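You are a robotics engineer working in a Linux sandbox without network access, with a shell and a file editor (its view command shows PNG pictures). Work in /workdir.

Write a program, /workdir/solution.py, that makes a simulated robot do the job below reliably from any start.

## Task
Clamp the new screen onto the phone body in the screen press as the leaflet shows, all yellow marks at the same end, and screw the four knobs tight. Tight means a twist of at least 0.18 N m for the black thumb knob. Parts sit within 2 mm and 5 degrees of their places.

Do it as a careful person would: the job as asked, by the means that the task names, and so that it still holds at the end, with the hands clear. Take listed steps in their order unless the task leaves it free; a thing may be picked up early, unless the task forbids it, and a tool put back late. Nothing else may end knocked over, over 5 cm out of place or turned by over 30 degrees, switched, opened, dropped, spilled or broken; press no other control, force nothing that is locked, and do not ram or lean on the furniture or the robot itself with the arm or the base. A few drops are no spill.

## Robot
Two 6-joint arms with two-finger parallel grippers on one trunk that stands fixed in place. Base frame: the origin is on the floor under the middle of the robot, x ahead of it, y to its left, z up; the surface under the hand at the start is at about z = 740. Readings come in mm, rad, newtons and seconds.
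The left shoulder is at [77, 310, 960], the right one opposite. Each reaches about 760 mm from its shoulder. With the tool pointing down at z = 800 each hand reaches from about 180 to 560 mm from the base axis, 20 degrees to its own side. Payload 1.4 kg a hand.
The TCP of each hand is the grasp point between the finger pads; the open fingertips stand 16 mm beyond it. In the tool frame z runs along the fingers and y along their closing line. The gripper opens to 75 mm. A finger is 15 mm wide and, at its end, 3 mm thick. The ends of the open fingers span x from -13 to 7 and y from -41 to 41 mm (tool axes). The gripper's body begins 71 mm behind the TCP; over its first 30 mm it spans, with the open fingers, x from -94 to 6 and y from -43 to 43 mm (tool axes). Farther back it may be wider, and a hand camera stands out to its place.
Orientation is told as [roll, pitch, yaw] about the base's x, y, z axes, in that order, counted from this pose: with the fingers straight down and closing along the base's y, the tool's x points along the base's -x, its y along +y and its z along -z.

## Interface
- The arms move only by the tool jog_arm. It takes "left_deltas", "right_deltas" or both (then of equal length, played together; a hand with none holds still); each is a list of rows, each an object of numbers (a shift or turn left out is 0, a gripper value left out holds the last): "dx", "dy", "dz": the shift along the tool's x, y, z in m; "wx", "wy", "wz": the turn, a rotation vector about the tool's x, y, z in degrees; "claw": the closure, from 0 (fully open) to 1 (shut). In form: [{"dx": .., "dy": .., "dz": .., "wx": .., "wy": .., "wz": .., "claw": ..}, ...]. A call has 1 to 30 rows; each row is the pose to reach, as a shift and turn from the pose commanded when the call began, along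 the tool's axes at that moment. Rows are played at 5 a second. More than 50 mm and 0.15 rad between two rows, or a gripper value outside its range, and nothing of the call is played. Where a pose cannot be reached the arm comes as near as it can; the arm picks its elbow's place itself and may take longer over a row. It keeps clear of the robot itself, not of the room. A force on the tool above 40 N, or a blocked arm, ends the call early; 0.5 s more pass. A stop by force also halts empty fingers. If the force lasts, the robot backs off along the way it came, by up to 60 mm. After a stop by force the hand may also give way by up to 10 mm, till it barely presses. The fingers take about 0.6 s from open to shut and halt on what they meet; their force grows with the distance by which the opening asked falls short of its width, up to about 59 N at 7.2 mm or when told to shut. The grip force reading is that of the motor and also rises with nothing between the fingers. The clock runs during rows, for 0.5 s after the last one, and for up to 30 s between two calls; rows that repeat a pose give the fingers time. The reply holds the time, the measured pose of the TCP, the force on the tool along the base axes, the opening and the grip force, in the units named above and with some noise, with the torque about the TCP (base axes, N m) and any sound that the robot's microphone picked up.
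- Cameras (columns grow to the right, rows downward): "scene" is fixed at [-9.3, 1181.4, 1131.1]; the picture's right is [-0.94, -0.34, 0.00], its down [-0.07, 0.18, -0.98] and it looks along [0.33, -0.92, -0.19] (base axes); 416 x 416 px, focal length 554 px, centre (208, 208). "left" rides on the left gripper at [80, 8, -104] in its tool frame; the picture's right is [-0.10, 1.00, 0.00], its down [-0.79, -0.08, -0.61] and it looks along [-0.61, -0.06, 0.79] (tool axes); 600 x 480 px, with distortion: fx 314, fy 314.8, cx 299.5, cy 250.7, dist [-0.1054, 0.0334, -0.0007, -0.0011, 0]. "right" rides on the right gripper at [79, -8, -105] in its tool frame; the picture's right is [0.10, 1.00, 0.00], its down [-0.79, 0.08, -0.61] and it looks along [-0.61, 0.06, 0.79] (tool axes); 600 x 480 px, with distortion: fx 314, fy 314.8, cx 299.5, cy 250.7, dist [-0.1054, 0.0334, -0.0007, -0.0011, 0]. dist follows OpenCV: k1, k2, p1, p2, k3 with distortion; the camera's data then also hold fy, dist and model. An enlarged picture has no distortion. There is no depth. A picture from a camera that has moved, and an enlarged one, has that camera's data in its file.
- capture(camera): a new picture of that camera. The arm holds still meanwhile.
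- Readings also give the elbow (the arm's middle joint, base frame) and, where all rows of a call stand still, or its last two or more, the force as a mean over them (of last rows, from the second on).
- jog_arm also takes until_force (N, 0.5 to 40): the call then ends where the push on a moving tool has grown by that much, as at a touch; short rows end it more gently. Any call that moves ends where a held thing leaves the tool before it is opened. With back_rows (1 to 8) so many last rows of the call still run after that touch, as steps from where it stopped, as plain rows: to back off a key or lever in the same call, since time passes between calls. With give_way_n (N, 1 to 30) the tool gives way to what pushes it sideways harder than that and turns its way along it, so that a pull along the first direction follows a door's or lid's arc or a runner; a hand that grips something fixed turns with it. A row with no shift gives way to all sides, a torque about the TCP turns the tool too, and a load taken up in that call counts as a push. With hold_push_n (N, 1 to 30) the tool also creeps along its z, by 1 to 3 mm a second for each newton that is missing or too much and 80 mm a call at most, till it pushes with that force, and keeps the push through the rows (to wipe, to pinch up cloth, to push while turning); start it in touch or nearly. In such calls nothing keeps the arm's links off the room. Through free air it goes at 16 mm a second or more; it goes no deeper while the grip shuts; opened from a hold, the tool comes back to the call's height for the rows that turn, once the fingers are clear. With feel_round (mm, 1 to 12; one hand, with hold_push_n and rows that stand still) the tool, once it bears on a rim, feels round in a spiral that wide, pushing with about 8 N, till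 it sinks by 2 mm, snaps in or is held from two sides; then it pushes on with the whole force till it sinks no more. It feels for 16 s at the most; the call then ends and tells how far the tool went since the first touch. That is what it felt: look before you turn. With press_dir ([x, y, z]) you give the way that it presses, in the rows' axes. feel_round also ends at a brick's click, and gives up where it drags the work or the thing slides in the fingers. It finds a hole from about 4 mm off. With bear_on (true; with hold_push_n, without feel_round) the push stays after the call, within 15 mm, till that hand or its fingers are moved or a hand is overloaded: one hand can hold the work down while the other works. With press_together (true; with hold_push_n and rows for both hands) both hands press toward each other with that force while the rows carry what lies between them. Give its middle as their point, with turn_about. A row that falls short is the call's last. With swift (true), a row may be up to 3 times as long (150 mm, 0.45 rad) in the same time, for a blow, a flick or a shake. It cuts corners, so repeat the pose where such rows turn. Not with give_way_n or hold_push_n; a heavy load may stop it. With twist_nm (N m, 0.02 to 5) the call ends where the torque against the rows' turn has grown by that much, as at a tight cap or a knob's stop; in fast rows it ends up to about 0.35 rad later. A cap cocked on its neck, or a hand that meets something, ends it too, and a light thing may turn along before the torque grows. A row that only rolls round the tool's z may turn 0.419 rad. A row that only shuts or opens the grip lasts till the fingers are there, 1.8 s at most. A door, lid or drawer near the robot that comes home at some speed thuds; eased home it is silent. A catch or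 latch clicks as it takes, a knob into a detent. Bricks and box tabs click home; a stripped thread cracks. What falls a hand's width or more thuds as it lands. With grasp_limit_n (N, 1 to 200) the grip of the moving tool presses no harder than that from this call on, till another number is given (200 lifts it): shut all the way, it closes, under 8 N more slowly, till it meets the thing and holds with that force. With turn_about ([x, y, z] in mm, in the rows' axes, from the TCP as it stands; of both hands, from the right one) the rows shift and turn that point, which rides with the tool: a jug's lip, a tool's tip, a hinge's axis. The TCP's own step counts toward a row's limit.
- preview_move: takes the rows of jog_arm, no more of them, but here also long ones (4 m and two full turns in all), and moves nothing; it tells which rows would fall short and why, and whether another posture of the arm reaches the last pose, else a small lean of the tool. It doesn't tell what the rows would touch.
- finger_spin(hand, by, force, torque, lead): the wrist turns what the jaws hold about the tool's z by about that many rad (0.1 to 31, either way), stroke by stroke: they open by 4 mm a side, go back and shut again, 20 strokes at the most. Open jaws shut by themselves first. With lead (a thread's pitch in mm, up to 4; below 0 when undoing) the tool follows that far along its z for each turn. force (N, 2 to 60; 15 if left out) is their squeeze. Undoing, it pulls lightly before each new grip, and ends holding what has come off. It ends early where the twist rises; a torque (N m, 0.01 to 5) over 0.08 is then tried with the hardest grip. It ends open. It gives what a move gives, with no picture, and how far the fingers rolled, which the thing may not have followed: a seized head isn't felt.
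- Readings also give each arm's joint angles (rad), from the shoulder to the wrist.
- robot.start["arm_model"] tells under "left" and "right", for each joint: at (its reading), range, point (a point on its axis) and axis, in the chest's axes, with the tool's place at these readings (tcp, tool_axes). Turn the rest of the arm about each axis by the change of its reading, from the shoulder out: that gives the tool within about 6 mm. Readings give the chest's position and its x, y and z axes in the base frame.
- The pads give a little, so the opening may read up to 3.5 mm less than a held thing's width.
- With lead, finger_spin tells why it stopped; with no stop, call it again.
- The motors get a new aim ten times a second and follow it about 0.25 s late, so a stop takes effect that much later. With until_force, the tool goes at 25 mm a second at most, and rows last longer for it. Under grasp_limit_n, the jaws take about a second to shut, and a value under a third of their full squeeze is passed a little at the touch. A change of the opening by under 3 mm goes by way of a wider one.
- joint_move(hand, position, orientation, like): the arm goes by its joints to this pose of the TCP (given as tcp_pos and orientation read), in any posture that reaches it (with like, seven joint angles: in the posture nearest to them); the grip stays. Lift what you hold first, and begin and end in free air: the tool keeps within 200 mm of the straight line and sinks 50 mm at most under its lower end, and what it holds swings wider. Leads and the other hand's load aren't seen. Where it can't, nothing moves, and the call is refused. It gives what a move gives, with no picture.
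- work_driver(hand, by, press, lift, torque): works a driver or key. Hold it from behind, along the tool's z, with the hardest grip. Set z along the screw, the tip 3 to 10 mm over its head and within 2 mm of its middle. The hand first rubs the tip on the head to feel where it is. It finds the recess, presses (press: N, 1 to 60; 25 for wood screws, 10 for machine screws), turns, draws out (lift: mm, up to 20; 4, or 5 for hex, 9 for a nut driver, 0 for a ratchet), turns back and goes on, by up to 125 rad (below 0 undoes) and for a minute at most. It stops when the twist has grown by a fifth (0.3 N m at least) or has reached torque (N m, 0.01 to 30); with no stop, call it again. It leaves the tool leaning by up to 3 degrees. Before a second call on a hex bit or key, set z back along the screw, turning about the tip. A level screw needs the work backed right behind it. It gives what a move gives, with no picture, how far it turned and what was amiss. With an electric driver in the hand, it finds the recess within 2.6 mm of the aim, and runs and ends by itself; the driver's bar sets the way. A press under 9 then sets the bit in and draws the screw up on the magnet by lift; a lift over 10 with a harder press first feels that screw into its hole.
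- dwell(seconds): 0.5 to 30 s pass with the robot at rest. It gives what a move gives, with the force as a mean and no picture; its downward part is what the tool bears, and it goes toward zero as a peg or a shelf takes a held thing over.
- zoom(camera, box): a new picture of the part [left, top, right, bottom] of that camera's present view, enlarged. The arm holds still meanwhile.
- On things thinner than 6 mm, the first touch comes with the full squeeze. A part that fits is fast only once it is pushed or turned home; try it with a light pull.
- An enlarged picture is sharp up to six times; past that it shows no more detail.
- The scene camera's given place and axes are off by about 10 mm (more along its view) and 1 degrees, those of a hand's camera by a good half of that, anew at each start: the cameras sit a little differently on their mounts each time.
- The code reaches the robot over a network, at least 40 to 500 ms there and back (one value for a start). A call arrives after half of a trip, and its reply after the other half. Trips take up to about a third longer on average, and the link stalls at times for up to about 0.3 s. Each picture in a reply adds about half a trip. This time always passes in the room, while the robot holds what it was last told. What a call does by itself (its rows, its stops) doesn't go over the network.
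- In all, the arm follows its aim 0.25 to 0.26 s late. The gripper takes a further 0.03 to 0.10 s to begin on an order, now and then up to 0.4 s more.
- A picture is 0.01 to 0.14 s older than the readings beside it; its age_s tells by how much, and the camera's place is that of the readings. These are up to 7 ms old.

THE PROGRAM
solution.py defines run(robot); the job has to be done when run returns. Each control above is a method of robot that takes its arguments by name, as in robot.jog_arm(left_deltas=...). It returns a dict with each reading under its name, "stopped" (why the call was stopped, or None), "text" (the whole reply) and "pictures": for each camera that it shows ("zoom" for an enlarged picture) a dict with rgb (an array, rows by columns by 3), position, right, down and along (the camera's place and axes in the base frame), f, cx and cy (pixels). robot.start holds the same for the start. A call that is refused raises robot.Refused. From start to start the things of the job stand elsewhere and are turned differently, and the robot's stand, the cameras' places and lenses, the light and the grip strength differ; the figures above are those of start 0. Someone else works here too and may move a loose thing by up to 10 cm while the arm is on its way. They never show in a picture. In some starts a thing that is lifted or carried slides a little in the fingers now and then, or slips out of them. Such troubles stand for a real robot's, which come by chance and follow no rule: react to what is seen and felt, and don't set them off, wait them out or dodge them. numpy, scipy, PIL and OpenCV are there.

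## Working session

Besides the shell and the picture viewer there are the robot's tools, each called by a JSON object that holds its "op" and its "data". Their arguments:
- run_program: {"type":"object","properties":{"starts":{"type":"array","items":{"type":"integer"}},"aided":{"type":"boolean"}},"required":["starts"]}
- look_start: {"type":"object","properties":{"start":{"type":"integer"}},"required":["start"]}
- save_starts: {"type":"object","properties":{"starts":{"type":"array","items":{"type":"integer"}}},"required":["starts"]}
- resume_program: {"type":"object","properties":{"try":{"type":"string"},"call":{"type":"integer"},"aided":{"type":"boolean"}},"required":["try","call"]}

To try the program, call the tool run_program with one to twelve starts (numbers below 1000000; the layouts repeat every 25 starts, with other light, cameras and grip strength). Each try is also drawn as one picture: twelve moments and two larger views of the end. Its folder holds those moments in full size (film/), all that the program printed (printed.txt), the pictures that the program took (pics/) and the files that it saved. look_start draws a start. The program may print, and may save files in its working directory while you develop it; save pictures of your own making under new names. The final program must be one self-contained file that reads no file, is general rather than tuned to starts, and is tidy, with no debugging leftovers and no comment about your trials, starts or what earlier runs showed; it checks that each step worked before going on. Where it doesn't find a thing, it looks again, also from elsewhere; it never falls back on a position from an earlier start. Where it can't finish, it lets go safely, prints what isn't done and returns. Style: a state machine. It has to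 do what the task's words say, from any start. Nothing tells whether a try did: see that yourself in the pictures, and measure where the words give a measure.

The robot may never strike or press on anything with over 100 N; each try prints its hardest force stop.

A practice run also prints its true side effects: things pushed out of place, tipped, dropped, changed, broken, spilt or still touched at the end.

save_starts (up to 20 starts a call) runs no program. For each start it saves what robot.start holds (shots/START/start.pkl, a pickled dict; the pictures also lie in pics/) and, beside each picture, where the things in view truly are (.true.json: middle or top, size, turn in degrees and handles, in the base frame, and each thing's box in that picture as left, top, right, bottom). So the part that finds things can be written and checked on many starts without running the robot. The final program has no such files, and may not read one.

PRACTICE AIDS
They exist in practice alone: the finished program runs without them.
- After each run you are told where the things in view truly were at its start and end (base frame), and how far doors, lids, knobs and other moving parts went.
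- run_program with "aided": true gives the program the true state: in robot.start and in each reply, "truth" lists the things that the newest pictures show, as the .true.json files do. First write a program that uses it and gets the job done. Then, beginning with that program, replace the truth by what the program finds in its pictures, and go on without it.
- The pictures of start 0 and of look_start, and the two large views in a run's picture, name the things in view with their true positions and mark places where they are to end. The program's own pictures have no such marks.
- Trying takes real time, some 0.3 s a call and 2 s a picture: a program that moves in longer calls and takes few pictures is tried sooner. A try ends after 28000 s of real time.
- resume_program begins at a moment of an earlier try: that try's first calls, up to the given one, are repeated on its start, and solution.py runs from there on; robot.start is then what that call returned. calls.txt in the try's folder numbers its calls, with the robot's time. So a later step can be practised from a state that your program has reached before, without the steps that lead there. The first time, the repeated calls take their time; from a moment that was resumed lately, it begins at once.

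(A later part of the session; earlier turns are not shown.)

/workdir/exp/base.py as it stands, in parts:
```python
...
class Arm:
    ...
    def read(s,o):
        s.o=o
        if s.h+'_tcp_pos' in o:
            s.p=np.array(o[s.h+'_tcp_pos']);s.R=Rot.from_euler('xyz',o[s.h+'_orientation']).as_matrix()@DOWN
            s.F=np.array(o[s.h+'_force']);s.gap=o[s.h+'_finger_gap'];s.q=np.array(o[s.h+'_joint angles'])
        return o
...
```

```bash
cd /workdir && cat > /tmp/t1.py <<'E'
import re,numpy as np
for s in (0,3,5,10,14):
    T=open(f'runs/018_start{s}/out.txt').read(); a=T.index('TIGHTEN')
    R=[re.search(r"gap (\S+) (\S+) deg (\S+) (\w+) Tz (\S+) z (\S+) \(\[.*?\], (\S+), \d+, 'base', \[.*?\], (\S+)\)",l) for l in T[a:].split('\n') if ' TURN' in l]
    for k in range(4):
        r=[x for x in R[k::4] if x]; yaw=np.array([float(x[7])-float(x[8]) for x in r]); d=(-np.diff(yaw)+30)%360-30
        rem=np.r_[np.cumsum(d[::-1])[::-1],0]
        print(s,k,'zf %.2f'%(float(r[0][6])-rem[0]/360),' '.join('%d:%s%s'%(m,x[5][1:] if x[5][0]=='0' else x[5],'*' if x[4]=='True' else '') for m,x in list(zip(rem,r))[1:] if m<330))
    S=re.findall(r"STEP (\d+) yaw (\S+) Tz (\S+) gap \S+ \(\[.*?\], (\S+), \d+, 'base', \[.*?\], (\S+)\)",T)
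    print('   ',[(g,max(float(x[2]) for x in S if x[0]==g),[x[3] for x in S if x[0]==g][::15],[x[4] for x in S if x[0]==g][-1]) for g in ('20','35','200')])
    print('   ',set(re.findall(r"sound[^']*",T)))
E
python3 /tmp/t1.py; grep -h TEXT runs/018_start*/out.txt | sed 's/^[^T]*TEXT//; s/[0-9.]\+/N/g' | cut -c1-200| sort | uniq -c | sort -rn | head -20
```

```text
0 0 zf 41.33 252:.07 165:.16 82:.25 33:.3 11:.29 -1:.23* -1:-0.03* -1:.33 -1:.26 0:.3 0:.22
0 1 zf 41.38 312:.11 224:.09 136:.18 74:.2 18:.28 0:.33 0:.39 -1:.35 -1:.37 -1:.36 0:-0.02* 0:-0.06*
0 2 zf 41.29 273:.11 185:.14 98:.22 57:.23 19:.18 6:.22 5:-0.06* 3:-0.06* 3:-0.04* 1:-0.08* 0:-0.03*
0 3 zf 41.28 275:.1 187:.17 100:.22 56:.15 16:-0.07* -1:-0.1* -1:-0.05* -1:-0.01* 0:.02* 0:-0.04* 0:-0.04*
    [('20', 0.42, ['154.0', '154.0'], '-91.0'), ('35', 0.58, ['154.0', '154.0'], '-91.0'), ('200', 0.99, ['154.0', '154.0'], '-91.0')]
    set()
3 0 zf 41.32 257:.1 172:.12 90:.21 22:.33 1:.21 -1:.21 0:.19 0:-0.18* 0:.2 0:-0.05* 0:.23
3 1 zf 41.34 314:.12 241:.12 178:.13 108:.19 57:.29 14:.31 10:.31 5:.29 4:-0.16* 2:.25 0:.21
3 2 zf 41.25 288:.12 201:.16 114:.18 29:.34 21:.18 4:.21 2:.16 0:.32 0:.32 0:.35 0:.33
3 3 zf 41.29 262:.09 177:.14 98:.2 36:.3 5:.16 0:.15 0:-0.05* 0:.05* 0:-0.01* 0:.21 0:.03*
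    [('20', 0.39, ['142.0', '142.0'], '-91.0'), ('35', 0.55, ['142.0', '142.0'], '-91.0'), ('200', 1.11, ['142.0', '142.0'], '-92.0')]
    set()
5 0 zf 41.33 264:.1 176:.15 89:.27 35:.36 10:.36 -1:.25 0:.28 0:.31 0:-0.06* 0:.28 0:.33
5 1 zf 41.36 326:.11 240:.11 157:.18 78:.26 19:.3 -1:.25 -1:.4 0:.23 0:.31 0:.33 0:.32 0:.29
5 2 zf 41.26 280:.1 192:.11 106:.22 61:.2 24:.36 7:.19 6:-0.08* 4:-0.05* 0:.08* 0:-0.02* 0:-0.01*
5 3 zf 41.26 280:.11 193:.12 106:.2 59:.23 12:.16 11:.09 9:-0.13* 6:-0.21* 2:-0.04* 0:.04* 0:-0.01*
    [('20', 0.44, ['-114.0', '-114.0'], '-91.0'), ('35', 0.75, ['-114.0', '-115.0'], '-91.0'), ('200', 1.12, ['-115.0', '-115.0'], '-91.0')]
    set()
10 0 zf 41.35 328:.12 241:.11 154:.13 69:.27 15:.39 0:.3 0:-0.07* 1:.05* 0:-0.03* 0:.23 0:.06* 0:-0.01*
10 1 zf 41.39 314:.1 228:.11 157:.21 97:.27 34:.31 -1:.28 -1:.25 0:.23 0:.28 0:.08 0:-0.07* 0:.25
10 2 zf 41.23 293:.09 205:.11 118:.14 51:.35 16:-0.11* -1:.36 0:.1* 0:.36 0:.35 0:.18* 0:-0.37*
10 3 zf 41.28 283:.1 196:.13 111:.2 62:.24 11:.17 9:.05* 3:.0* 0:.07* 0:.02* 0:-0.04* 0:.03*
    [('20', 0.41, ['142.0', '142.0'], '-91.0'), ('35', 0.71, ['142.0', '142.0'], '-91.0'), ('200', 1.13, ['142.0', '142.0'], '-91.0')]
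    set()
14 0 zf 41.35 323:.09 235:.11 149:.19 77:.28 -1:.44 -1:-0.08* -1:-0.05* -1:-0.05* -1:-0.09* -1:-0.05* 0:-0.04* 0:-0.05*
14 1 zf 41.42 306:.12 220:.12 134:.16 57:.28 1:.35 -1:-0.02* -1:-0.07* -1:.22 -1:-0.08* 0:.31 0:-0.03* 0:.03*
14 2 zf 41.26 287:.05 200:.13 114:.21 30:.38 29:-0.06* 23:-0.06* 7:.12* 3:-0.13* 2:.11* 0:.05 0:.06
14 3 zf 41.25 286:.08 199:.11 113:.24 37:.3 3:-0.17* 2:.04* -1:-0.04* -1:.01* 0:.07* 0:.04* 0:-0.02*
    [('20', 0.51, ['154.0', '154.0'], '-91.0'), ('35', 0.6, ['154.0', '154.0'], '-91.0'), ('200', 1.01, ['154.0', '154.0'], '-91.0')]
    set()
   1289  ['stops so far: N, the hardest at N N']
    114  ["right hand out of reach, approached as far as the arm can: row N (row N: the arm would meet the robot's body; short by N mm and N rad)"]
     40  ['stopped in row N (left hand): the held thing left the tool; the commanded pose is now the measured one']
     40  ["right hand out of reach, approached as far as the arm can: row N (row N: the arm would meet the robot's body; short by N mm and N rad)", 'stops so far: N, the hardest at N N']
     37  ["left hand out of reach, approached as far as the arm can: row N (row N: the arm would meet the robot's body; short by N mm and N rad)"]
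     18  ['stopped in row N (left hand): the torque grew by the amount asked; the commanded pose is now the measured one']
     12  ['stops so far: N, the hardest at N N', 'stopped in row N (left hand): the held thing left the tool; the commanded pose is now the measured one']
      7  ['stopped (left hand): the held thing left the tool; the commanded pose is now the measured one']
      4  ['stops so far: N, the hardest at N N', 'stopped in row N (left hand): the torque grew by the amount asked; the commanded pose is now the measured one']
      2  ['stops so far: N, the hardest at N N', 'stopped in row N (left hand): the force on the tool passed its limit at N N (the readings are from after the stop); the commanded pose is now the measured one
      1  ['stopped in row N (right hand): the held thing left the tool; the commanded pose is now the measured one']
```

```bash
cd /workdir && wc -l src/*.py
```

```text
   20 src/00_head.py
  110 src/10_geom.py
   92 src/20_kin.py
  196 src/30_shapes.py
  357 src/40_vision.py
  238 src/50_arm.py
  245 src/60_plan.py
  524 src/70_job.py
 1782 total
```

```bash
cd /workdir && cat src/00_head.py src/10_geom.py src/20_kin.py
```

```text
"""Clamps a new screen onto a phone body in the screen press.

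The leaflet's order is: pad, phone body, screen, press plate, two bars, four collars, four knobs.
The left hand assembles; what it cannot take as it lies is first set down anew by either hand.
Things are found by colour and then measured by fitting their edges in the hand cameras' pictures.
Lengths are in mm and angles in rad; a pose is a 4 x 4 matrix in the robot's base frame.
"""
from dataclasses import dataclass
from enum import Enum, auto
from functools import cached_property, lru_cache
from itertools import product

import cv2
import numpy as np
from scipy.linalg import block_diag
from scipy.ndimage import gaussian_filter1d
from scipy.optimize import least_squares
from scipy.spatial import ConvexHull
from scipy.spatial.transform import Rotation

# ---------------------------------------------------------------- geometry

DEG = np.pi / 180
EX, EY, EZ = np.eye(3)
FINGERS_DOWN = np.diag([-1.0, 1.0, -1.0])


def rot(vector):
    return cv2.Rodrigues(np.asarray(vector, float))[0]


def rot_vector(matrix):
    return Rotation.from_matrix(matrix).as_rotvec()


def pose(position=(0, 0, 0), rotation=None):
    out = np.eye(4)
    out[:3, 3] = position
    if rotation is not None:
        out[:3, :3] = rotation
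    return out


def level(position, yaw=0.0):
    return pose(position, rot(EZ * yaw))


def inverse(frame):
    return pose(-frame[:3, :3].T @ frame[:3, 3], frame[:3, :3].T)


def apply(frame, points):
    return np.asarray(points, float) @ frame[:3, :3].T + frame[:3, 3]


def moved(frame, shift=(0, 0, 0), turn=(0, 0, 0)):
    """The frame shifted, and turned about its own origin, along the base axes."""
    return pose(frame[:3, 3] + shift, rot(turn) @ frame[:3, :3])


def turned_about(frame, point, turn):
    return pose(point, rot(turn)) @ moved(frame, -point)


def difference(frame, other):
    """The shift and the turn that bring `other` to `frame`."""
    return np.r_[frame[:3, 3] - other[:3, 3], rot_vector(frame[:3, :3] @ other[:3, :3].T)]


def norm(vectors):
    return np.linalg.norm(vectors, axis=-1)


def unit(vectors):
    vectors = np.asarray(vectors, float)
    return vectors / np.maximum(norm(vectors), 1e-9)[..., None]


def wrap(angle, period=2 * np.pi):
    return (angle + period / 2) % period - period / 2


def heading(vector):
    return np.arctan2(vector[1], vector[0])


def toward(yaw):
    return np.array([np.cos(yaw), np.sin(yaw), 0.0])


def tilt_of(frame):
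    return np.arccos(np.clip(frame[2, 2], -1, 1))


def tool_rotation(yaw, lean):
    """Closing line level, the fingers leaning by `lean` toward the direction `yaw`."""
    return rot(EZ * yaw) @ rot(-EY * lean) @ FINGERS_DOWN


class Solid:
    """A convex body, kept as the planes that bound it."""

    def __init__(self, planes):
        self.planes = planes

    @classmethod
    def around(cls, points):
        return cls(np.unique(ConvexHull(points).equations.round(5), axis=0))

    @classmethod
    def box(cls, xs, ys, zs):
        return cls.around(list(product(xs, ys, zs)))

    def at(self, frame):
        return Solid(self.planes @ inverse(frame))

    def distance(self, points):
        """No more than the true distance; negative inside."""
        return (points @ self.planes[:, :3].T + self.planes[:, 3]).max(-1)

    def hides(self, points, eye, margin):
        """Whether the body, grown by the margin, cuts the lines of sight to the points."""
        start = self.planes[:, :3] @ eye + self.planes[:, 3] - margin
        slope = (points - eye) @ self.planes[:, :3].T + 1e-9
        cut = -start / slope
        enters = np.where(slope < 0, cut, 0).max(-1)
        leaves = np.where(slope > 0, cut, 1).min(-1)
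        return np.maximum(enters, 0) < np.minimum(leaves, 1)


# ---------------------------------------------------------------- the arm's build

SHOULDER_X, SHOULDER_Y, SHOULDER_Z, SHOULDER_OUT = 60.0, 300.0, 960.0, 20.0
UPPER_ARM, FOREARM, WRIST_LINK = 264.0, np.array([245.0, 0.0, 60.0]), 74.0
TIP_IN_TOOL = np.array([5.0, 0.0, 16.0])          # midway between the fingertips
TIP_FROM_WRIST = TIP_IN_TOOL + [44.0, 0.0, 166.3]
LONGEST_REACH = 511.0
JOINT_LOW = np.array([-2.0, -1.2, 0.25, -1.42, -1.42, -1.96])
JOINT_HIGH = np.array([2.0, 1.95, 2.75, 1.42, 1.42, 1.96])
TRUNK_X = 155.0                                   # the hand has to stay ahead of this
FULL_GAP = 75.0
HEEL = np.array([-18.0, 0.0, -3.0])               # the far corner of a finger's end, from its tip
WEDGE_LEAN = 18 * DEG                             # at this lean a finger's wedge points straight down


def forward(sign, joints):
    """The pose of the fingertips (tool axes) of the left (sign 1) or right (-1) arm."""
    turn = rot(EZ * joints[0])
    point = np.array([SHOULDER_X, sign * SHOULDER_Y, SHOULDER_Z]) + turn @ EX * SHOULDER_OUT
    for angle, link in ((joints[1], EZ * UPPER_ARM), (joints[2] - np.pi / 2, FOREARM), (joints[3], EX * WRIST_LINK)):
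        turn = turn @ rot(EY * angle)
        point = point + turn @ link
    turn = turn @ rot(EZ * joints[4]) @ rot(EX * joints[5]) @ rot(EY * np.pi / 2)
    return pose(point + turn @ TIP_FROM_WRIST, turn)


def joints_for(sign, tip):
    """The joint angles that put the fingertips at this pose, or None if it is out of reach."""
    wrist = apply(tip, -TIP_FROM_WRIST) - [SHOULDER_X, sign * SHOULDER_Y, SHOULDER_Z]
    swing = heading(wrist)
    out, across, fingers = toward(swing), toward(swing + np.pi / 2), tip[:3, 2]
    pitch = np.arctan2(-fingers[2], fingers @ out)
    ahead = wrist @ out - SHOULDER_OUT - WRIST_LINK * np.cos(pitch)
    up = wrist[2] + WRIST_LINK * np.sin(pitch)
    reach, fore = np.hypot(ahead, up), norm(FOREARM)
    if not 100 < reach < LONGEST_REACH or trunk_room(tip) < 0:
        return None
    at_shoulder = np.arccos((UPPER_ARM ** 2 + reach ** 2 - fore ** 2) / (2 * UPPER_ARM * reach))
    at_elbow = np.arccos((UPPER_ARM ** 2 + fore ** 2 - reach ** 2) / (2 * UPPER_ARM * fore))
    shoulder = np.pi / 2 - np.arctan2(up, ahead) - at_shoulder
    elbow = np.pi - at_elbow + np.arctan2(FOREARM[2], FOREARM[0])
    unrolled = np.cross(across, np.cos(pitch) * out - np.sin(pitch) * EZ)
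    roll = np.arctan2(np.cross(unrolled, tip[:3, 0]) @ fingers, unrolled @ tip[:3, 0])
    joints = np.array([swing, shoulder, elbow, pitch - shoulder - elbow + np.pi / 2, np.arcsin(fingers @ across), roll])
    return joints if np.all((joints > JOINT_LOW) & (joints < JOINT_HIGH)) else None


def bearing(sign, point):
    return heading(point - np.array([SHOULDER_X, sign * SHOULDER_Y, 0]))


def nearest_joints(sign, tip, point, most_tilt):
    """The joints for a pose that may be tilted about a point to bring it within reach, and that tilt."""
    axis = toward(bearing(sign, point) - np.pi / 2)
    for tilt in np.arange(0, most_tilt + 1e-6, DEG):
        joints = joints_for(sign, turned_about(tip, point, axis * tilt))
        if joints is not None:
            return joints, tilt
    return None, most_tilt


def strain(joints):
    """How near the joints are to the ends of their ranges or the arm to being stretched out."""
    room = np.r_[joints - JOINT_LOW, JOINT_HIGH - joints]
    return float(np.sum(np.maximum(1 - room / 0.3, 0) ** 2) + 4 * max(1.1 - joints[2], 0) ** 2)


def jacobian(sign, joints, point=(0, 0, 0)):
    here = forward(sign, joints) @ pose(point)
    return np.array([difference(forward(sign, joints + 1e-5 * step) @ pose(point), here) / 1e-5 for step in np.eye(6)]).T


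@lru_cache(maxsize=None)
def hand_corners(gap):
    """The corners of both fingers, the gripper's body and the camera, from the fingertips in tool axes."""
    sections = ((0, -3, 3), (HEEL[2], HEEL[0], 3.5), (-24, -20, 7), (-74, -52, 26))      # z, far edge's x, thickness
    pieces = [[(x, side * (gap / 2 + y), z) for z, back, thick in pair for x in (back, 2) for y in (0, thick)]
              for side in (-1, 1) for pair in zip(sections, sections[1:])]
    pieces.append([(x, y, z) for z, x, y in product((-80, -150), (-99, 4), (-58, 58))])
    pieces.append([(x, y, z) for z, x, y in product((-106, -136), (4, 90), (-22, 22))])
    return np.array(pieces, float)


@lru_cache(maxsize=None)
def hand_solids(gap):
    return [Solid.around(corners) for corners in hand_corners(gap)]


def trunk_room(tip):
    return (hand_corners(0) @ tip[0, :3]).min() + tip[0, 3] - TRUNK_X
```

```bash
cd /workdir && cat src/60_plan.py
```

```text
# ---------------------------------------------------------------- planning

FIRST_TURN = 60 * DEG       # with which a knob takes its thread
SPIN_GAP = 42
LEANS = np.arange(-36, 40, 3) * DEG
WEDGE = np.array([np.sin(WEDGE_LEAN), 0, np.cos(WEDGE_LEAN)])       # a finger's middle line, in tool axes
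EASEL = np.array([(BOARD_HALF[0] + 20 + 0.3 * z, y, z) for y in range(-220, 221, 20) for z in range(-20, 220, 20)])
BOARD_RIM = np.vstack([np.linspace(side * BOARD_HALF * start, side * BOARD_HALF, count)
                       for side in (1, -1) for start, count in (((1, -1), 160), ((-1, 1), 70))]) @ np.eye(2, 3) + EZ * (BOARD_Z - PRESS_Z)
SHARED_SPOTS = np.array(list(product(range(280, 480, 15), range(-100, 200, 20), [0.0])))


@dataclass
class Grasp:
    arm: Arm
    tip: np.ndarray         # the fingertips' pose on the part
    joints: np.ndarray
    grip: np.ndarray        # the part's pose from the fingertips once they have shut
    cost: float
    on_ground: bool         # whether the fingers go down until they touch
    gap: float = FULL_GAP
    taken: np.ndarray = None    # the grip as it was last known for sure
    seat: np.ndarray = None     # where the part goes in the press; None if it is to be set down anew
    goal: np.ndarray = None     # the joints that take it there


def tips_around(point, turn, z):
    """The pose of fingertips that reach down to z and have the point in the middle of their pads."""
    heel_below = max(-turn[2] @ HEEL, 0)
    middle_line, point = turn @ WEDGE, point + turn[:, 0] * heel_below
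    return pose(point + middle_line * (z + heel_below - point[2]) / middle_line[2], turn)


def settled(kind, grip):
    """The grip as the shutting fingers leave it: the part lies midway between them and square to them."""
    if kind.round:
        across = unit(EY - grip[1, 2] * grip[:3, 2])
    else:
        across = max((side * axis for axis in grip[:3, 1:3].T for side in (1, -1)), key=lambda axis: axis[1])
    turn = unit(np.cross(across, EY)) * np.arccos(min(across[1], 1))
    middle = apply(grip, kind.middle)
    grip = moved(turned_about(grip, middle, turn), -middle[1] * EY)
    return turned_over(kind, grip) if grip[2, 2] > 0 and kind in (BAR, COLLAR) else grip


def turned_over(kind, frame):
    return frame @ pose(EZ * kind.height, rot(EX * np.pi))


def hand_for(kind, frame, grip, yaw):
    """The fingertips' pose that holds the part at the frame; a round part is turned so that the hand has this yaw."""
    tip = frame @ inverse(grip)
    return turned_about(tip, frame[:3, 3], EZ * (yaw - yaw_of(tip))) if kind.round else tip


def around(points, centre, radius=220):
    return points[norm((points - centre)[:, :2]) < radius]


def yaw_of(tip):
    return heading(np.cross(tip[:3, 1], EZ))


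class Bench:
    """What is known to stand where, and the ways of handling a part among it."""

    def __init__(self):
        self.shape = PressShape()
        self.press = self.board = None
        self.loose = []
        self.failed_tips = []       # the fingertips' poses in grasps that did not work out

    def ground_z(self, points, margin=0.0):
        """The height of the table, the board, the press or its stack under the points, each grown by the margin."""
        slabs = [(self.board, BOARD_HALF, BOARD_Z), (self.press, (self.shape.length / 2, self.shape.width / 2), PRESS_Z)]
        slabs += [(self.press @ part.frame, (part.kind.length / 2, part.kind.width / 2),
                   PRESS_Z + part.kind.seat_z + part.kind.height) for part in self.shape.seated if not part.kind.round]
        return np.max([np.where(np.all(abs(apply(inverse(frame), points)[..., :2]) < np.add(half, margin), -1), top, TABLE_Z)
                       for frame, half, top in slabs], 0)

    def is_seated(self, part, within):
        """Whether what was taken for a loose part is one that already sits in the press."""
        alike = [other for other in self.shape.seated if other.kind is part.kind or other.kind.flat and part.kind.flat]
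        return any(norm(apply(self.press, other.middle) - part.middle) < within for other in alike)

    def free_seats(self, kind):
        taken = [part.frame[:2, 3] for part in self.shape.seated if part.kind is kind]
        return [seat for seat in kind.seats if all(norm(seat[:2, 3] - place) > 10 for place in taken)]

    def press_rims(self, above=0.0):
        points = apply(self.press, np.vstack([self.shape.rims, *(part.rims for part in self.shape.seated)]))
        return points[points[:, 2] > above]

    def obstacles(self, but=None):
        return np.vstack([self.press_rims(), apply(self.board, EASEL), apply(self.board, BOARD_RIM),
                          *(part.rims for part in self.loose if part is not but and part.score > SURE)])

    def room(self, tip, gap, obstacles):
        """How far the hand keeps off the obstacles, and its bulk off the ground."""
        bulk = apply(tip, hand_corners(gap)[-2:])
        distances = [(bulk[..., 2] - min(self.ground_z(bulk, 30).max(), BOARD_Z)).min() - 8]
        obstacles = obstacles[obstacles[:, 2] > min(tip[2, 3], apply(tip, HEEL)[2]) + 1.5]
        if len(obstacles):
            distances += [solid.distance(apply(inverse(tip), obstacles)).min() for solid in hand_solids(gap)]
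        return min(distances)

    def grasps(self, arm, part):
        """The ways in which the arm reaches the part, neighbours aside."""
        kind, frame = part.kind, part.frame
        if kind.round and abs(frame[2, 2]) > np.cos(20 * DEG):
            yaws = np.arange(0, 2 * np.pi, 15 * DEG)
        else:
            yaws = heading(frame[:3, 2 if kind.round else 0]) + np.array([0, np.pi])
        offsets = (0,) if kind.round else (0, -5, 5, -20, 20, -35, 35, -48, 48) if kind.flat else (0, -12, 12, -24, 24)
        for yaw, offset in product(yaws, offsets):
            point = apply(frame, kind.middle + offset * EX)
            sweep = point + np.outer([-1, 0, 1], toward(yaw + np.pi / 2)) * (kind.width / 2 + 10)
            ground = np.r_[self.ground_z(sweep, 6), self.ground_z(sweep, -6)]
            z = max(ground.max(), point[2] - max(kind.middle[2] + 2.5, 0 if kind.flat else kind.width / 2))
            if z > point[2] + 2:
                continue
            for lean in LEANS:
                tip = tips_around(point, tool_rotation(yaw, lean), z)
                joints = joints_for(arm.sign, tip)
                if joints is not None:
                    failures = sum(norm(difference(tip, other) * np.repeat([1, 40], 3)) < 15 for other in self.failed_tips)
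                    cost = (strain(joints) + (offset / 25) ** 2 + abs(lean - WEDGE_LEAN) + 0.3 * joints[5] ** 2
                            + np.ptp(ground) / 4 + (tip[2, 3] - z) / 3 + max(2 - trunk_room(tip) / 10, 0) + 2 * failures)
                    yield Grasp(arm, tip, joints, settled(kind, inverse(tip) @ frame), cost, z < ground.max() + 2)

    def choose_gap(self, grasp, part, least_room):
        """Finds an opening with which the fingers swing down past the part and its neighbours."""
        others, top = around(self.obstacles(part), part.middle), part.rims[:, 2].max()
        tips = [forward(grasp.arm.sign, grasp.arm.at_height(grasp.joints, z)) for z in np.linspace(grasp.tip[2, 3], top, 3)]
        for spare in (26, 40, 14):
            grasp.gap = min(part.kind.width + spare, FULL_GAP)
            if all(self.room(tip, grasp.gap, others) > least_room and self.room(tip, grasp.gap, part.rims) > 3 for tip in tips):
                return True
        return False

    def to_seat(self, arm, part, grip):
        """The best free seat for a part that is held so: cost, seat and the joints at its entry."""
        kind, options = part.kind, []
        for seat, end in product(self.free_seats(kind), (0,) if kind.round or kind in MARKED else (0, np.pi)):
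            seat = moved(seat, turn=EZ * end)
            entry = self.press @ moved(seat, EZ * kind.entry_z)
            tip = hand_for(kind, entry, grip, bearing(arm.sign, entry[:3, 3]) + FIRST_TURN / 2 * (kind is KNOB))
            joints, tilt = nearest_joints(arm.sign, tip, entry[:3, 3], (10 if kind is BAR else 2) * DEG)
            home = moved(tip, EZ * (kind.seat_z - kind.entry_z))
            if joints is not None and self.room(home, kind.width + 6, self.press_rims(home[2, 3] + 8)) > 3:
                options.append((strain(joints) + tilt / DEG - seat[0, 3] / 60, seat, joints))
        return min(options, key=lambda option: option[0], default=None)

    def direct(self, arm, part, least_room):
        """A grasp with which the arm can take the part straight to a seat."""
        grasps, known = [], {}
        for grasp in self.grasps(arm, part):
            key = (grasp.grip[:3, 2:] * [40, 0.5]).round().astype(int).tobytes(), part.kind.round or grasp.grip[1, 1] > 0
            if key not in known:
                known[key] = self.to_seat(arm, part, grasp.grip)
            if known[key] is not None:
                cost, grasp.seat, grasp.goal = known[key]
                grasp.cost += cost
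                grasps.append(grasp)
        grasps.sort(key=lambda grasp: grasp.cost)
        return next((grasp for grasp in grasps if self.choose_gap(grasp, part, least_room)), None)

    def free_spots(self, part, tip, grip):
        """Poses, turned like `tip`, that set the held part down on level ground and clear of everything."""
        lying = Part(part.kind, pose(rotation=tip[:3, :3]) @ grip)
        rims, solid = lying.rims, Solid.around(lying.rims)
        needed = np.vstack([rims, circle(part.kind.width / 2 + 20, lying.middle, 8)[0]])
        ground = np.hstack([self.ground_z(needed[::2] + SHARED_SPOTS[:, None], margin) for margin in (10, -10)])
        short_of_risers = apply(inverse(self.board), rims + SHARED_SPOTS[:, None])[..., 0].max(1) < -15
        others = self.obstacles(part)
        for index in np.nonzero((np.ptp(ground, axis=1) == 0) & (ground[:, 0] < PRESS_Z) & short_of_risers)[0]:
            spot = SHARED_SPOTS[index] + EZ * (ground[index, 0] - min(rims[:, 2].min(), tip[2, :3] @ HEEL, 0))
            level_with = around(others, spot, part.kind.length / 2 + 70) * [1, 1, 0] - SHARED_SPOTS[index] + EZ * lying.middle[2]
            space = solid.distance(level_with).min(initial=45)
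            if space > 12:
                yield norm(spot[:2] - [360, 20]) / 150 + (45 - space) / 10, pose(spot, tip[:3, :3])

    def to_ground(self, arm, part, grip, then):
        """The joints that set the held part down as upright as can be, and if upright within reach of the arm `then`."""
        kind = part.kind
        turns = [rot(EX * roll) @ tool_rotation(0, lean) for roll in (0, -36 * DEG, 36 * DEG)
                 for lean in np.arange(LEANS[0], LEANS[-1], DEG / 2)]
        turn = max(turns, key=lambda turn: turn[2] @ grip[:3, 2])
        upright = turn[2] @ grip[:3, 2] > np.cos(10 * DEG)
        options = []
        for yaw in np.arange(0, 2 * np.pi, 20 * DEG):
            for cost, tip in self.free_spots(part, pose(rotation=rot(EZ * yaw) @ turn), grip):
                joints = joints_for(arm.sign, tip)
                if joints is not None:
                    options.append((cost + strain(joints) + 0.3 * wrap(yaw) ** 2, tip, joints, yaw))
        options.sort(key=lambda option: option[0])
        clear, tried = [], set()
        for _, tip, joints, yaw in options:
            if yaw not in tried and self.room(tip, round(kind.width + 14), self.obstacles(part)) > 6:
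                if not upright or self.direct(then, Part(kind, tip @ grip), -np.inf):
                    return joints
                clear.append(joints)
                tried.add(yaw)
        return clear[0] if clear else None

    def plan(self, left, right, part):
        """How to go on with the part: straight to its seat if the left arm can, else to where it then can."""
        for least_room in (5, 2, -np.inf):
            grasp = self.direct(left, part, least_room)
            if grasp is not None:
                return grasp
            grasps = [grasp for arm in (left, right) for grasp in self.grasps(arm, part)]
            for grasp in grasps:
                upright_at = np.arctan2(-grasp.grip[0, 2], -grasp.grip[2, 2])
                grasp.cost += abs(upright_at - np.clip(upright_at, LEANS[0], LEANS[-1])) / (3 * DEG)
            grasps.sort(key=lambda grasp: grasp.cost)
            grasp = next((grasp for grasp in grasps if self.choose_gap(grasp, part, least_room)), None)
            if grasp is not None:
                return grasp
        return None

    def stroke(self, arm, knob):
        """The longest clockwise path of the hand around a seated knob, as joint angles."""
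        centre = apply(self.press, knob.frame[:3, 3] * [1, 1, 0] + EZ * (STUD_TOP + 5))
        obstacles = around(self.obstacles(), centre)
        obstacles = obstacles[norm((obstacles - centre)[:, :2]) > KNOB.width]

        def side(sign, lean, least_elbow):
            for yaw in bearing(arm.sign, centre) + sign * np.arange(4, 70, 8) * DEG:
                tip = tips_around(centre, tool_rotation(yaw, lean), centre[2] - 10)
                joints = joints_for(arm.sign, tip)
                if joints is None or joints[2] < least_elbow or strain(joints) > 1 or self.room(tip, SPIN_GAP, obstacles) < 5:
                    return
                yield joints

        best = []
        for least_elbow in (1.05, 0.9, 0.7):
            for lean in np.arange(18, 38, 3) * DEG:
                path = list(side(1, lean, least_elbow))[::-1] + list(side(-1, lean, least_elbow))
                best = path if len(path) > len(best) else best
            if len(best) > 8:
                break
        return best
```

```bash
cd /workdir && cat src/70_job.py | head -280
```

```text
# ---------------------------------------------------------------- the job

class State(Enum):
    CALIBRATE = auto()
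    SURVEY = auto()
    CHOOSE = auto()
    MEASURE = auto()
    PICK = auto()
    SET_DOWN = auto()
    INSERT = auto()
    START_KNOB = auto()
    RUN_DOWN = auto()
    VERIFY = auto()
    TIGHTEN = auto()
    INSPECT = auto()
    RECOVER = auto()
    LEAVE = auto()
    END = auto()


PRESS_LOOKOUTS = [(520, 100), (520, -50), (450, 220), (400, 50), (580, 160), (450, -180)]
SURVEY_POINTS = [(610, 110), (470, 100), (320, 110), (320, 330), (470, 330), (610, 330)]
FINGERTIP_BOX = [155, 120, 445, 300]
SEARCH = [(0, 0), (-1.5, 0), (1.5, 0), (0, 0), (-3, 0), (3, 0), (-1, 1.3), (-1, -1.3), (1, 1.3), (1, -1.3)]
CARRY_GRIP, SPIN_GRIP = 200, 20
RUN_DOWN_Z = KNOB.seat_z        # a knob that goes lower on its own tips its bar
TIGHT_TWIST = 0.3
MOST_SETBACKS, MOST_SURVEYS, MOST_ROUNDS = 40, 6, 14


class Job:
    """Each state has a method of its name, which gives the next state or raises a Setback."""

    def __init__(self, robot):
        self.robot, self.bench = robot, Bench()
        self.left, self.right = self.arms = Arm(robot, "left"), Arm(robot, "right")
        self.arm = None             # the arm that is at work; the other one is parked
        self.part = self.grasp = None
        self.holding = False
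        self.board_colours = {}
        self.calibrated = self.press_lost = False
        self.setbacks = self.surveys = self.rounds = 0

    def after_setback(self, state):
        self.setbacks += 1
        return State.END if state is State.LEAVE else State.RECOVER

    # ------------------------------------------------------------ states

    def calibrate(self):
        """Finds the press, and from many views of it how each arm's readings are off."""
        bench, tips, sightings = self.bench, {}, []
        for arm in self.arms:
            arm.anchor()
            self.park(arm)
        for arm in self.arms:
            self.use(arm)
            tips[arm] = self.find_fingertips()
            arm.mount = moved(arm.read_mount, -apply(arm.read_mount, tips[arm]))
            view, fit = self.find_press()
            prior = level(np.r_[fit.frame[:2, 3], PRESS_Z], heading(fit.frame[:3, 0]))
            for joints in [None, *self.varied_viewpoints(prior[:3, 3])]:
                if joints is not None:
                    arm.travel(joints, z=TRAVEL_Z + 15)
                    view = arm.look(bench.press[:3, 3], 115)
                    guesses = [moved(bench.press, EZ * z, EZ * yaw * DEG) for z in (-10, 0, 10) for yaw in (-3, 0, 3)]
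                    loose = spread_of(30, 30, 6, 6)
                    fit = refine([view], bench.shape, locate([view], bench.shape, guesses, loose, 35).frame, loose, 2)
                if fit.good(0.7):
                    sightings.append((arm, arm.angles, inverse(view.frame) @ fit.frame))
                    bench.press = bench.board = calibrate(self.arms, sightings, tips, prior)
            if sum(sighting[0] is arm for sighting in sightings) < 5:
                raise Setback(f"the {arm.side} camera has too few good views of the press")
        self.calibrated = True
        return State.SURVEY

    def survey(self):
        """Looks over the whole bench, each time from other places."""
        self.bench.loose = []
        nudge, yaw = 40 * toward(2.0 * self.surveys) * min(self.surveys, 1), 0.4 * np.sin(2.0 * self.surveys)
        self.surveys += 1
        for arm in (self.right, self.left):
            self.use(arm)
            views = [self.look_from_above(np.array([x, arm.sign * y, TABLE_Z]) + nudge, 340, yaw) for x, y in SURVEY_POINTS]
            views = [view for view in views if view is not None]
            self.board_colours[arm] = board_colour(views, self.bench.board)
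            for view in views:
                self.note_parts(view)
        return State.CHOOSE

    def choose(self):
        kind = next((kind for kind in LEAFLET if self.bench.free_seats(kind)), None)
        if kind is None:
            return State.TIGHTEN
        least = SURE if self.surveys < 2 else 0.7 if self.surveys < 3 else 0
        candidates = [part for part in self.bench.loose if part.kind is kind and part.score > least]
        if not candidates:
            return State.SURVEY if self.surveys < MOST_SURVEYS else State.LEAVE
        self.part = max(candidates, key=lambda part: part.score)
        return State.MEASURE

    def measure(self):
        """Finds from two near views how the chosen part lies, and plans how to take it."""
        part, kind = self.part, self.part.kind
        arm = self.use(self.left if part.middle[1] > -60 + (part.middle[0] - 400) / 3 else self.right)
        views = []
        for joints in self.stereo_viewpoints(part.middle, 225 + kind.length / 4):
            arm.travel(joints, FULL_GAP)
            views.append(arm.look(part.middle, kind.length / 2 + 28))
        fit = locate(views, kind, postures(kind, part.frame), spread_of(8, 6, 2 if kind.flat else 20, 8), 20, keep=6)
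        frame = marked_end_first(views, kind, fit.frame) if kind in MARKED else fit.frame
        if not fit.good(0.6) or frame is None or self.bench.is_seated(Part(kind, frame), 3):
            self.bench.loose.remove(part)
            if part.score > SURE:
                self.look_around(part.middle)
            return State.CHOOSE
        part.frame, part.score = stood_up(kind, frame), 2.0
        self.grasp = self.bench.plan(self.left, self.right, part)
        if self.grasp is None:
            self.bench.loose.remove(part)
            raise Setback(f"a {kind.name} cannot be reached")
        return State.PICK

    def pick(self):
        part, kind, grasp = self.part, self.part.kind, self.grasp
        arm = self.use(grasp.arm)
        top = part.rims[:, 2].max()
        on_ground = grasp.on_ground
        arm.travel(arm.at_height(grasp.joints, top + 14), grasp.gap)
        self.track_part(spread_of(6, 2.5, 1, 3), 14)
        for _ in range(3):
            arm.aim(grasp.tip, np.zeros(3), 1.0 if kind.round else 2.0, 25)
            arm.swing(grasp.tip[2, 3] - (7 if on_ground else 1))
            landed = arm.tip[2, 3] - grasp.tip[2, 3]
            if on_ground and abs(landed) < 4:
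                part.frame, grasp.tip = moved(part.frame, EZ * landed), moved(grasp.tip, EZ * landed)
            self.track_part(spread_of(3, 0.5 if on_ground else 1.5, 1, 2), 6)
            miss = apply(inverse(level(arm.tip[:3, 3], yaw_of(arm.tip))), grasp.tip[:3, 3])
            if abs(miss[0]) < (1.5 if kind.round else 5) and abs(miss[1]) < 5 and miss[2] > -3:
                break
            arm.swing(top + 8)
        else:
            self.bench.failed_tips.append(grasp.tip)
            raise Setback(f"the fingers do not get down beside the {kind.name}")
        grasp.grip = grasp.taken = settled(kind, inverse(arm.tip) @ stood_up(kind, part.frame))
        self.holding = True
        arm.set_gap(0, grasp_limit_n=CARRY_GRIP)
        self.check_hold()
        arm.rise(40)
        self.check_hold()
        self.sight_grip(arm.look(apply(arm.tip @ grasp.grip, kind.middle), kind.length / 2 + 20))
        if grasp.seat is None:
            return State.SET_DOWN
        return State.START_KNOB if kind is KNOB else State.INSERT

    def set_down(self):
        arm, part, grip = self.arm, self.part, self.grasp.grip
        joints = self.bench.to_ground(arm, part, grip, self.left)
        if joints is None:
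            raise Setback(f"there is no free place for the {part.kind.name}")
        z = forward(arm.sign, joints)[2, 3]
        arm.travel(arm.at_height(joints, z + 14), pace=0.6)
        self.check_hold()
        arm.aim(forward(arm.sign, joints), np.zeros(3), 5, 25)
        arm.swing(z - 7)
        part.frame = arm.tip @ grip
        self.let_go()
        return State.MEASURE

    def insert(self):
        """Sets the held part on its pins or studs, aiming anew from each touch until it slides down them."""
        arm, kind = self.arm, self.part.kind
        self.hover()
        for offset in SEARCH:
            self.touch_down(offset)
            if self.height_in_press() > kind.entry_z - 2:
                arm.swing(arm.tip[2, 3] + 9)
                continue
            for beyond in (5, 10):
                if self.height_in_press() > kind.seat_z + 3:
                    arm.lower(arm.tip[2, 3] - self.height_in_press() + kind.seat_z - beyond)
                    self.sight_work()
            if self.height_in_press() < kind.seat_z + 7:
                self.let_go()
                return State.VERIFY
            arm.rise(kind.entry_z + 14 - self.height_in_press())
            self.sight_work()
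        raise Setback(f"the {kind.name} does not go in")

    def start_knob(self):
        """Sets the knob on its stud and turns it under a light push, until a light pull no longer lifts it."""
        arm = self.arm
        for offset in SEARCH:
            self.hover()
            self.touch_down(offset)
            stud = apply(self.bench.press, self.grasp.seat[:3, 3])
            tips = [moved(turned_about(arm.tip, stud, -EZ * turn), -6 * EZ) for turn in np.linspace(0, FIRST_TURN, 13)[1:]]
            commands = arm.led([self.reach(tip) for tip in tips])
            arm.play(commands + commands[-1:])
            if self.is_stuck():
                return self.leave_on_thread()
        raise Setback("the knob does not find its thread")

    def run_down(self):
        """Turns the newest knob down until it is about to bear on its collar."""
        knob = self.bench.shape.seated[-1]
        path = self.go_to_knob(knob)
        for _ in range(40):
            left = (knob.frame[2, 3] - RUN_DOWN_Z) / THREAD_PITCH * 2 * np.pi
            if left < 20 * DEG:
                return State.VERIFY
            self.turn_knob(knob, path[:int(left / (8 * DEG)) + 2])
        raise Setback("the knob does not run down")

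    def verify(self):
        """Sees whether the part that was just let go sits in its place."""
        part, kind, bench = self.part, self.part.kind, self.bench
        if kind is KNOB:
            self.sight_seated(bench.shape.seated[-1], self.overlook_press())
            return State.CHOOSE
        placed = Part(kind, moved(self.grasp.seat, EZ * kind.seat_z))
        if not any(self.sight_seated(placed, self.overlook_press(side)) for side in (0, 1)):
            raise Setback(f"the {kind.name} does not sit in its place")
        bench.loose.remove(part)
        bench.shape.seated.append(placed)
        return State.CHOOSE

    def tighten(self):
        """One stroke for each knob in turn, so that the bars stay level, until none of them turns any more."""
        knobs = [part for part in self.bench.shape.seated if part.kind is KNOB]
        self.rounds += 1
        for knob in knobs:
            turned, stopped = self.turn_knob(knob, self.go_to_knob(knob)[:12], TIGHT_TWIST)
            knob.tight = stopped and turned < 20 * DEG
        return State.INSPECT if all(knob.tight for knob in knobs) or self.rounds >= MOST_ROUNDS else State.TIGHTEN

    def inspect(self):
        view = self.overlook_press()
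        for part in self.bench.shape.seated:
            if part.kind in (BAR, KNOB):
                self.sight_seated(part, view)
        return State.LEAVE

    def recover(self):
        """Gets the hand clear, and finds again what may have moved."""
        arm, bench = self.arm, self.bench
        if self.setbacks > MOST_SETBACKS:
            return State.LEAVE
        if not self.calibrated:
            return State.CALIBRATE
        if self.holding and self.has_hold() and self.is_stuck():
            if self.part.kind is KNOB and self.grasp.seat is not None and self.height_in_press() > KNOB.seat_z:
                return self.leave_on_thread()
            self.let_go()
        elif self.holding and not self.has_hold():
            self.let_go()
        arm.rise(max(TRAVEL_Z - arm.tip[2, 3], 10))
        if self.press_lost:
            frame = self.find_press()[1].frame
            bench.press, self.press_lost = level(np.r_[frame[:2, 3], PRESS_Z], heading(frame[:3, 0])), False
        if self.holding:
            return State.SET_DOWN
        if self.part in bench.loose:
            self.look_around(self.part.middle)
        newest = bench.shape.seated[-1:]
        return State.RUN_DOWN if newest and newest[0].frame[2, 3] > RUN_DOWN_Z + 0.3 else State.CHOOSE

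    def leave(self):
        for arm in self.arms:
            self.park(arm)
        return State.END

    # ------------------------------------------------------------ handling

    @staticmethod
    def park(arm):
        arm.travel(joints_for(arm.sign, pose((290, arm.sign * 420, 940), tool_rotation(0, 0))), FULL_GAP)

    def use(self, arm):
        if self.arm not in (None, arm):
```

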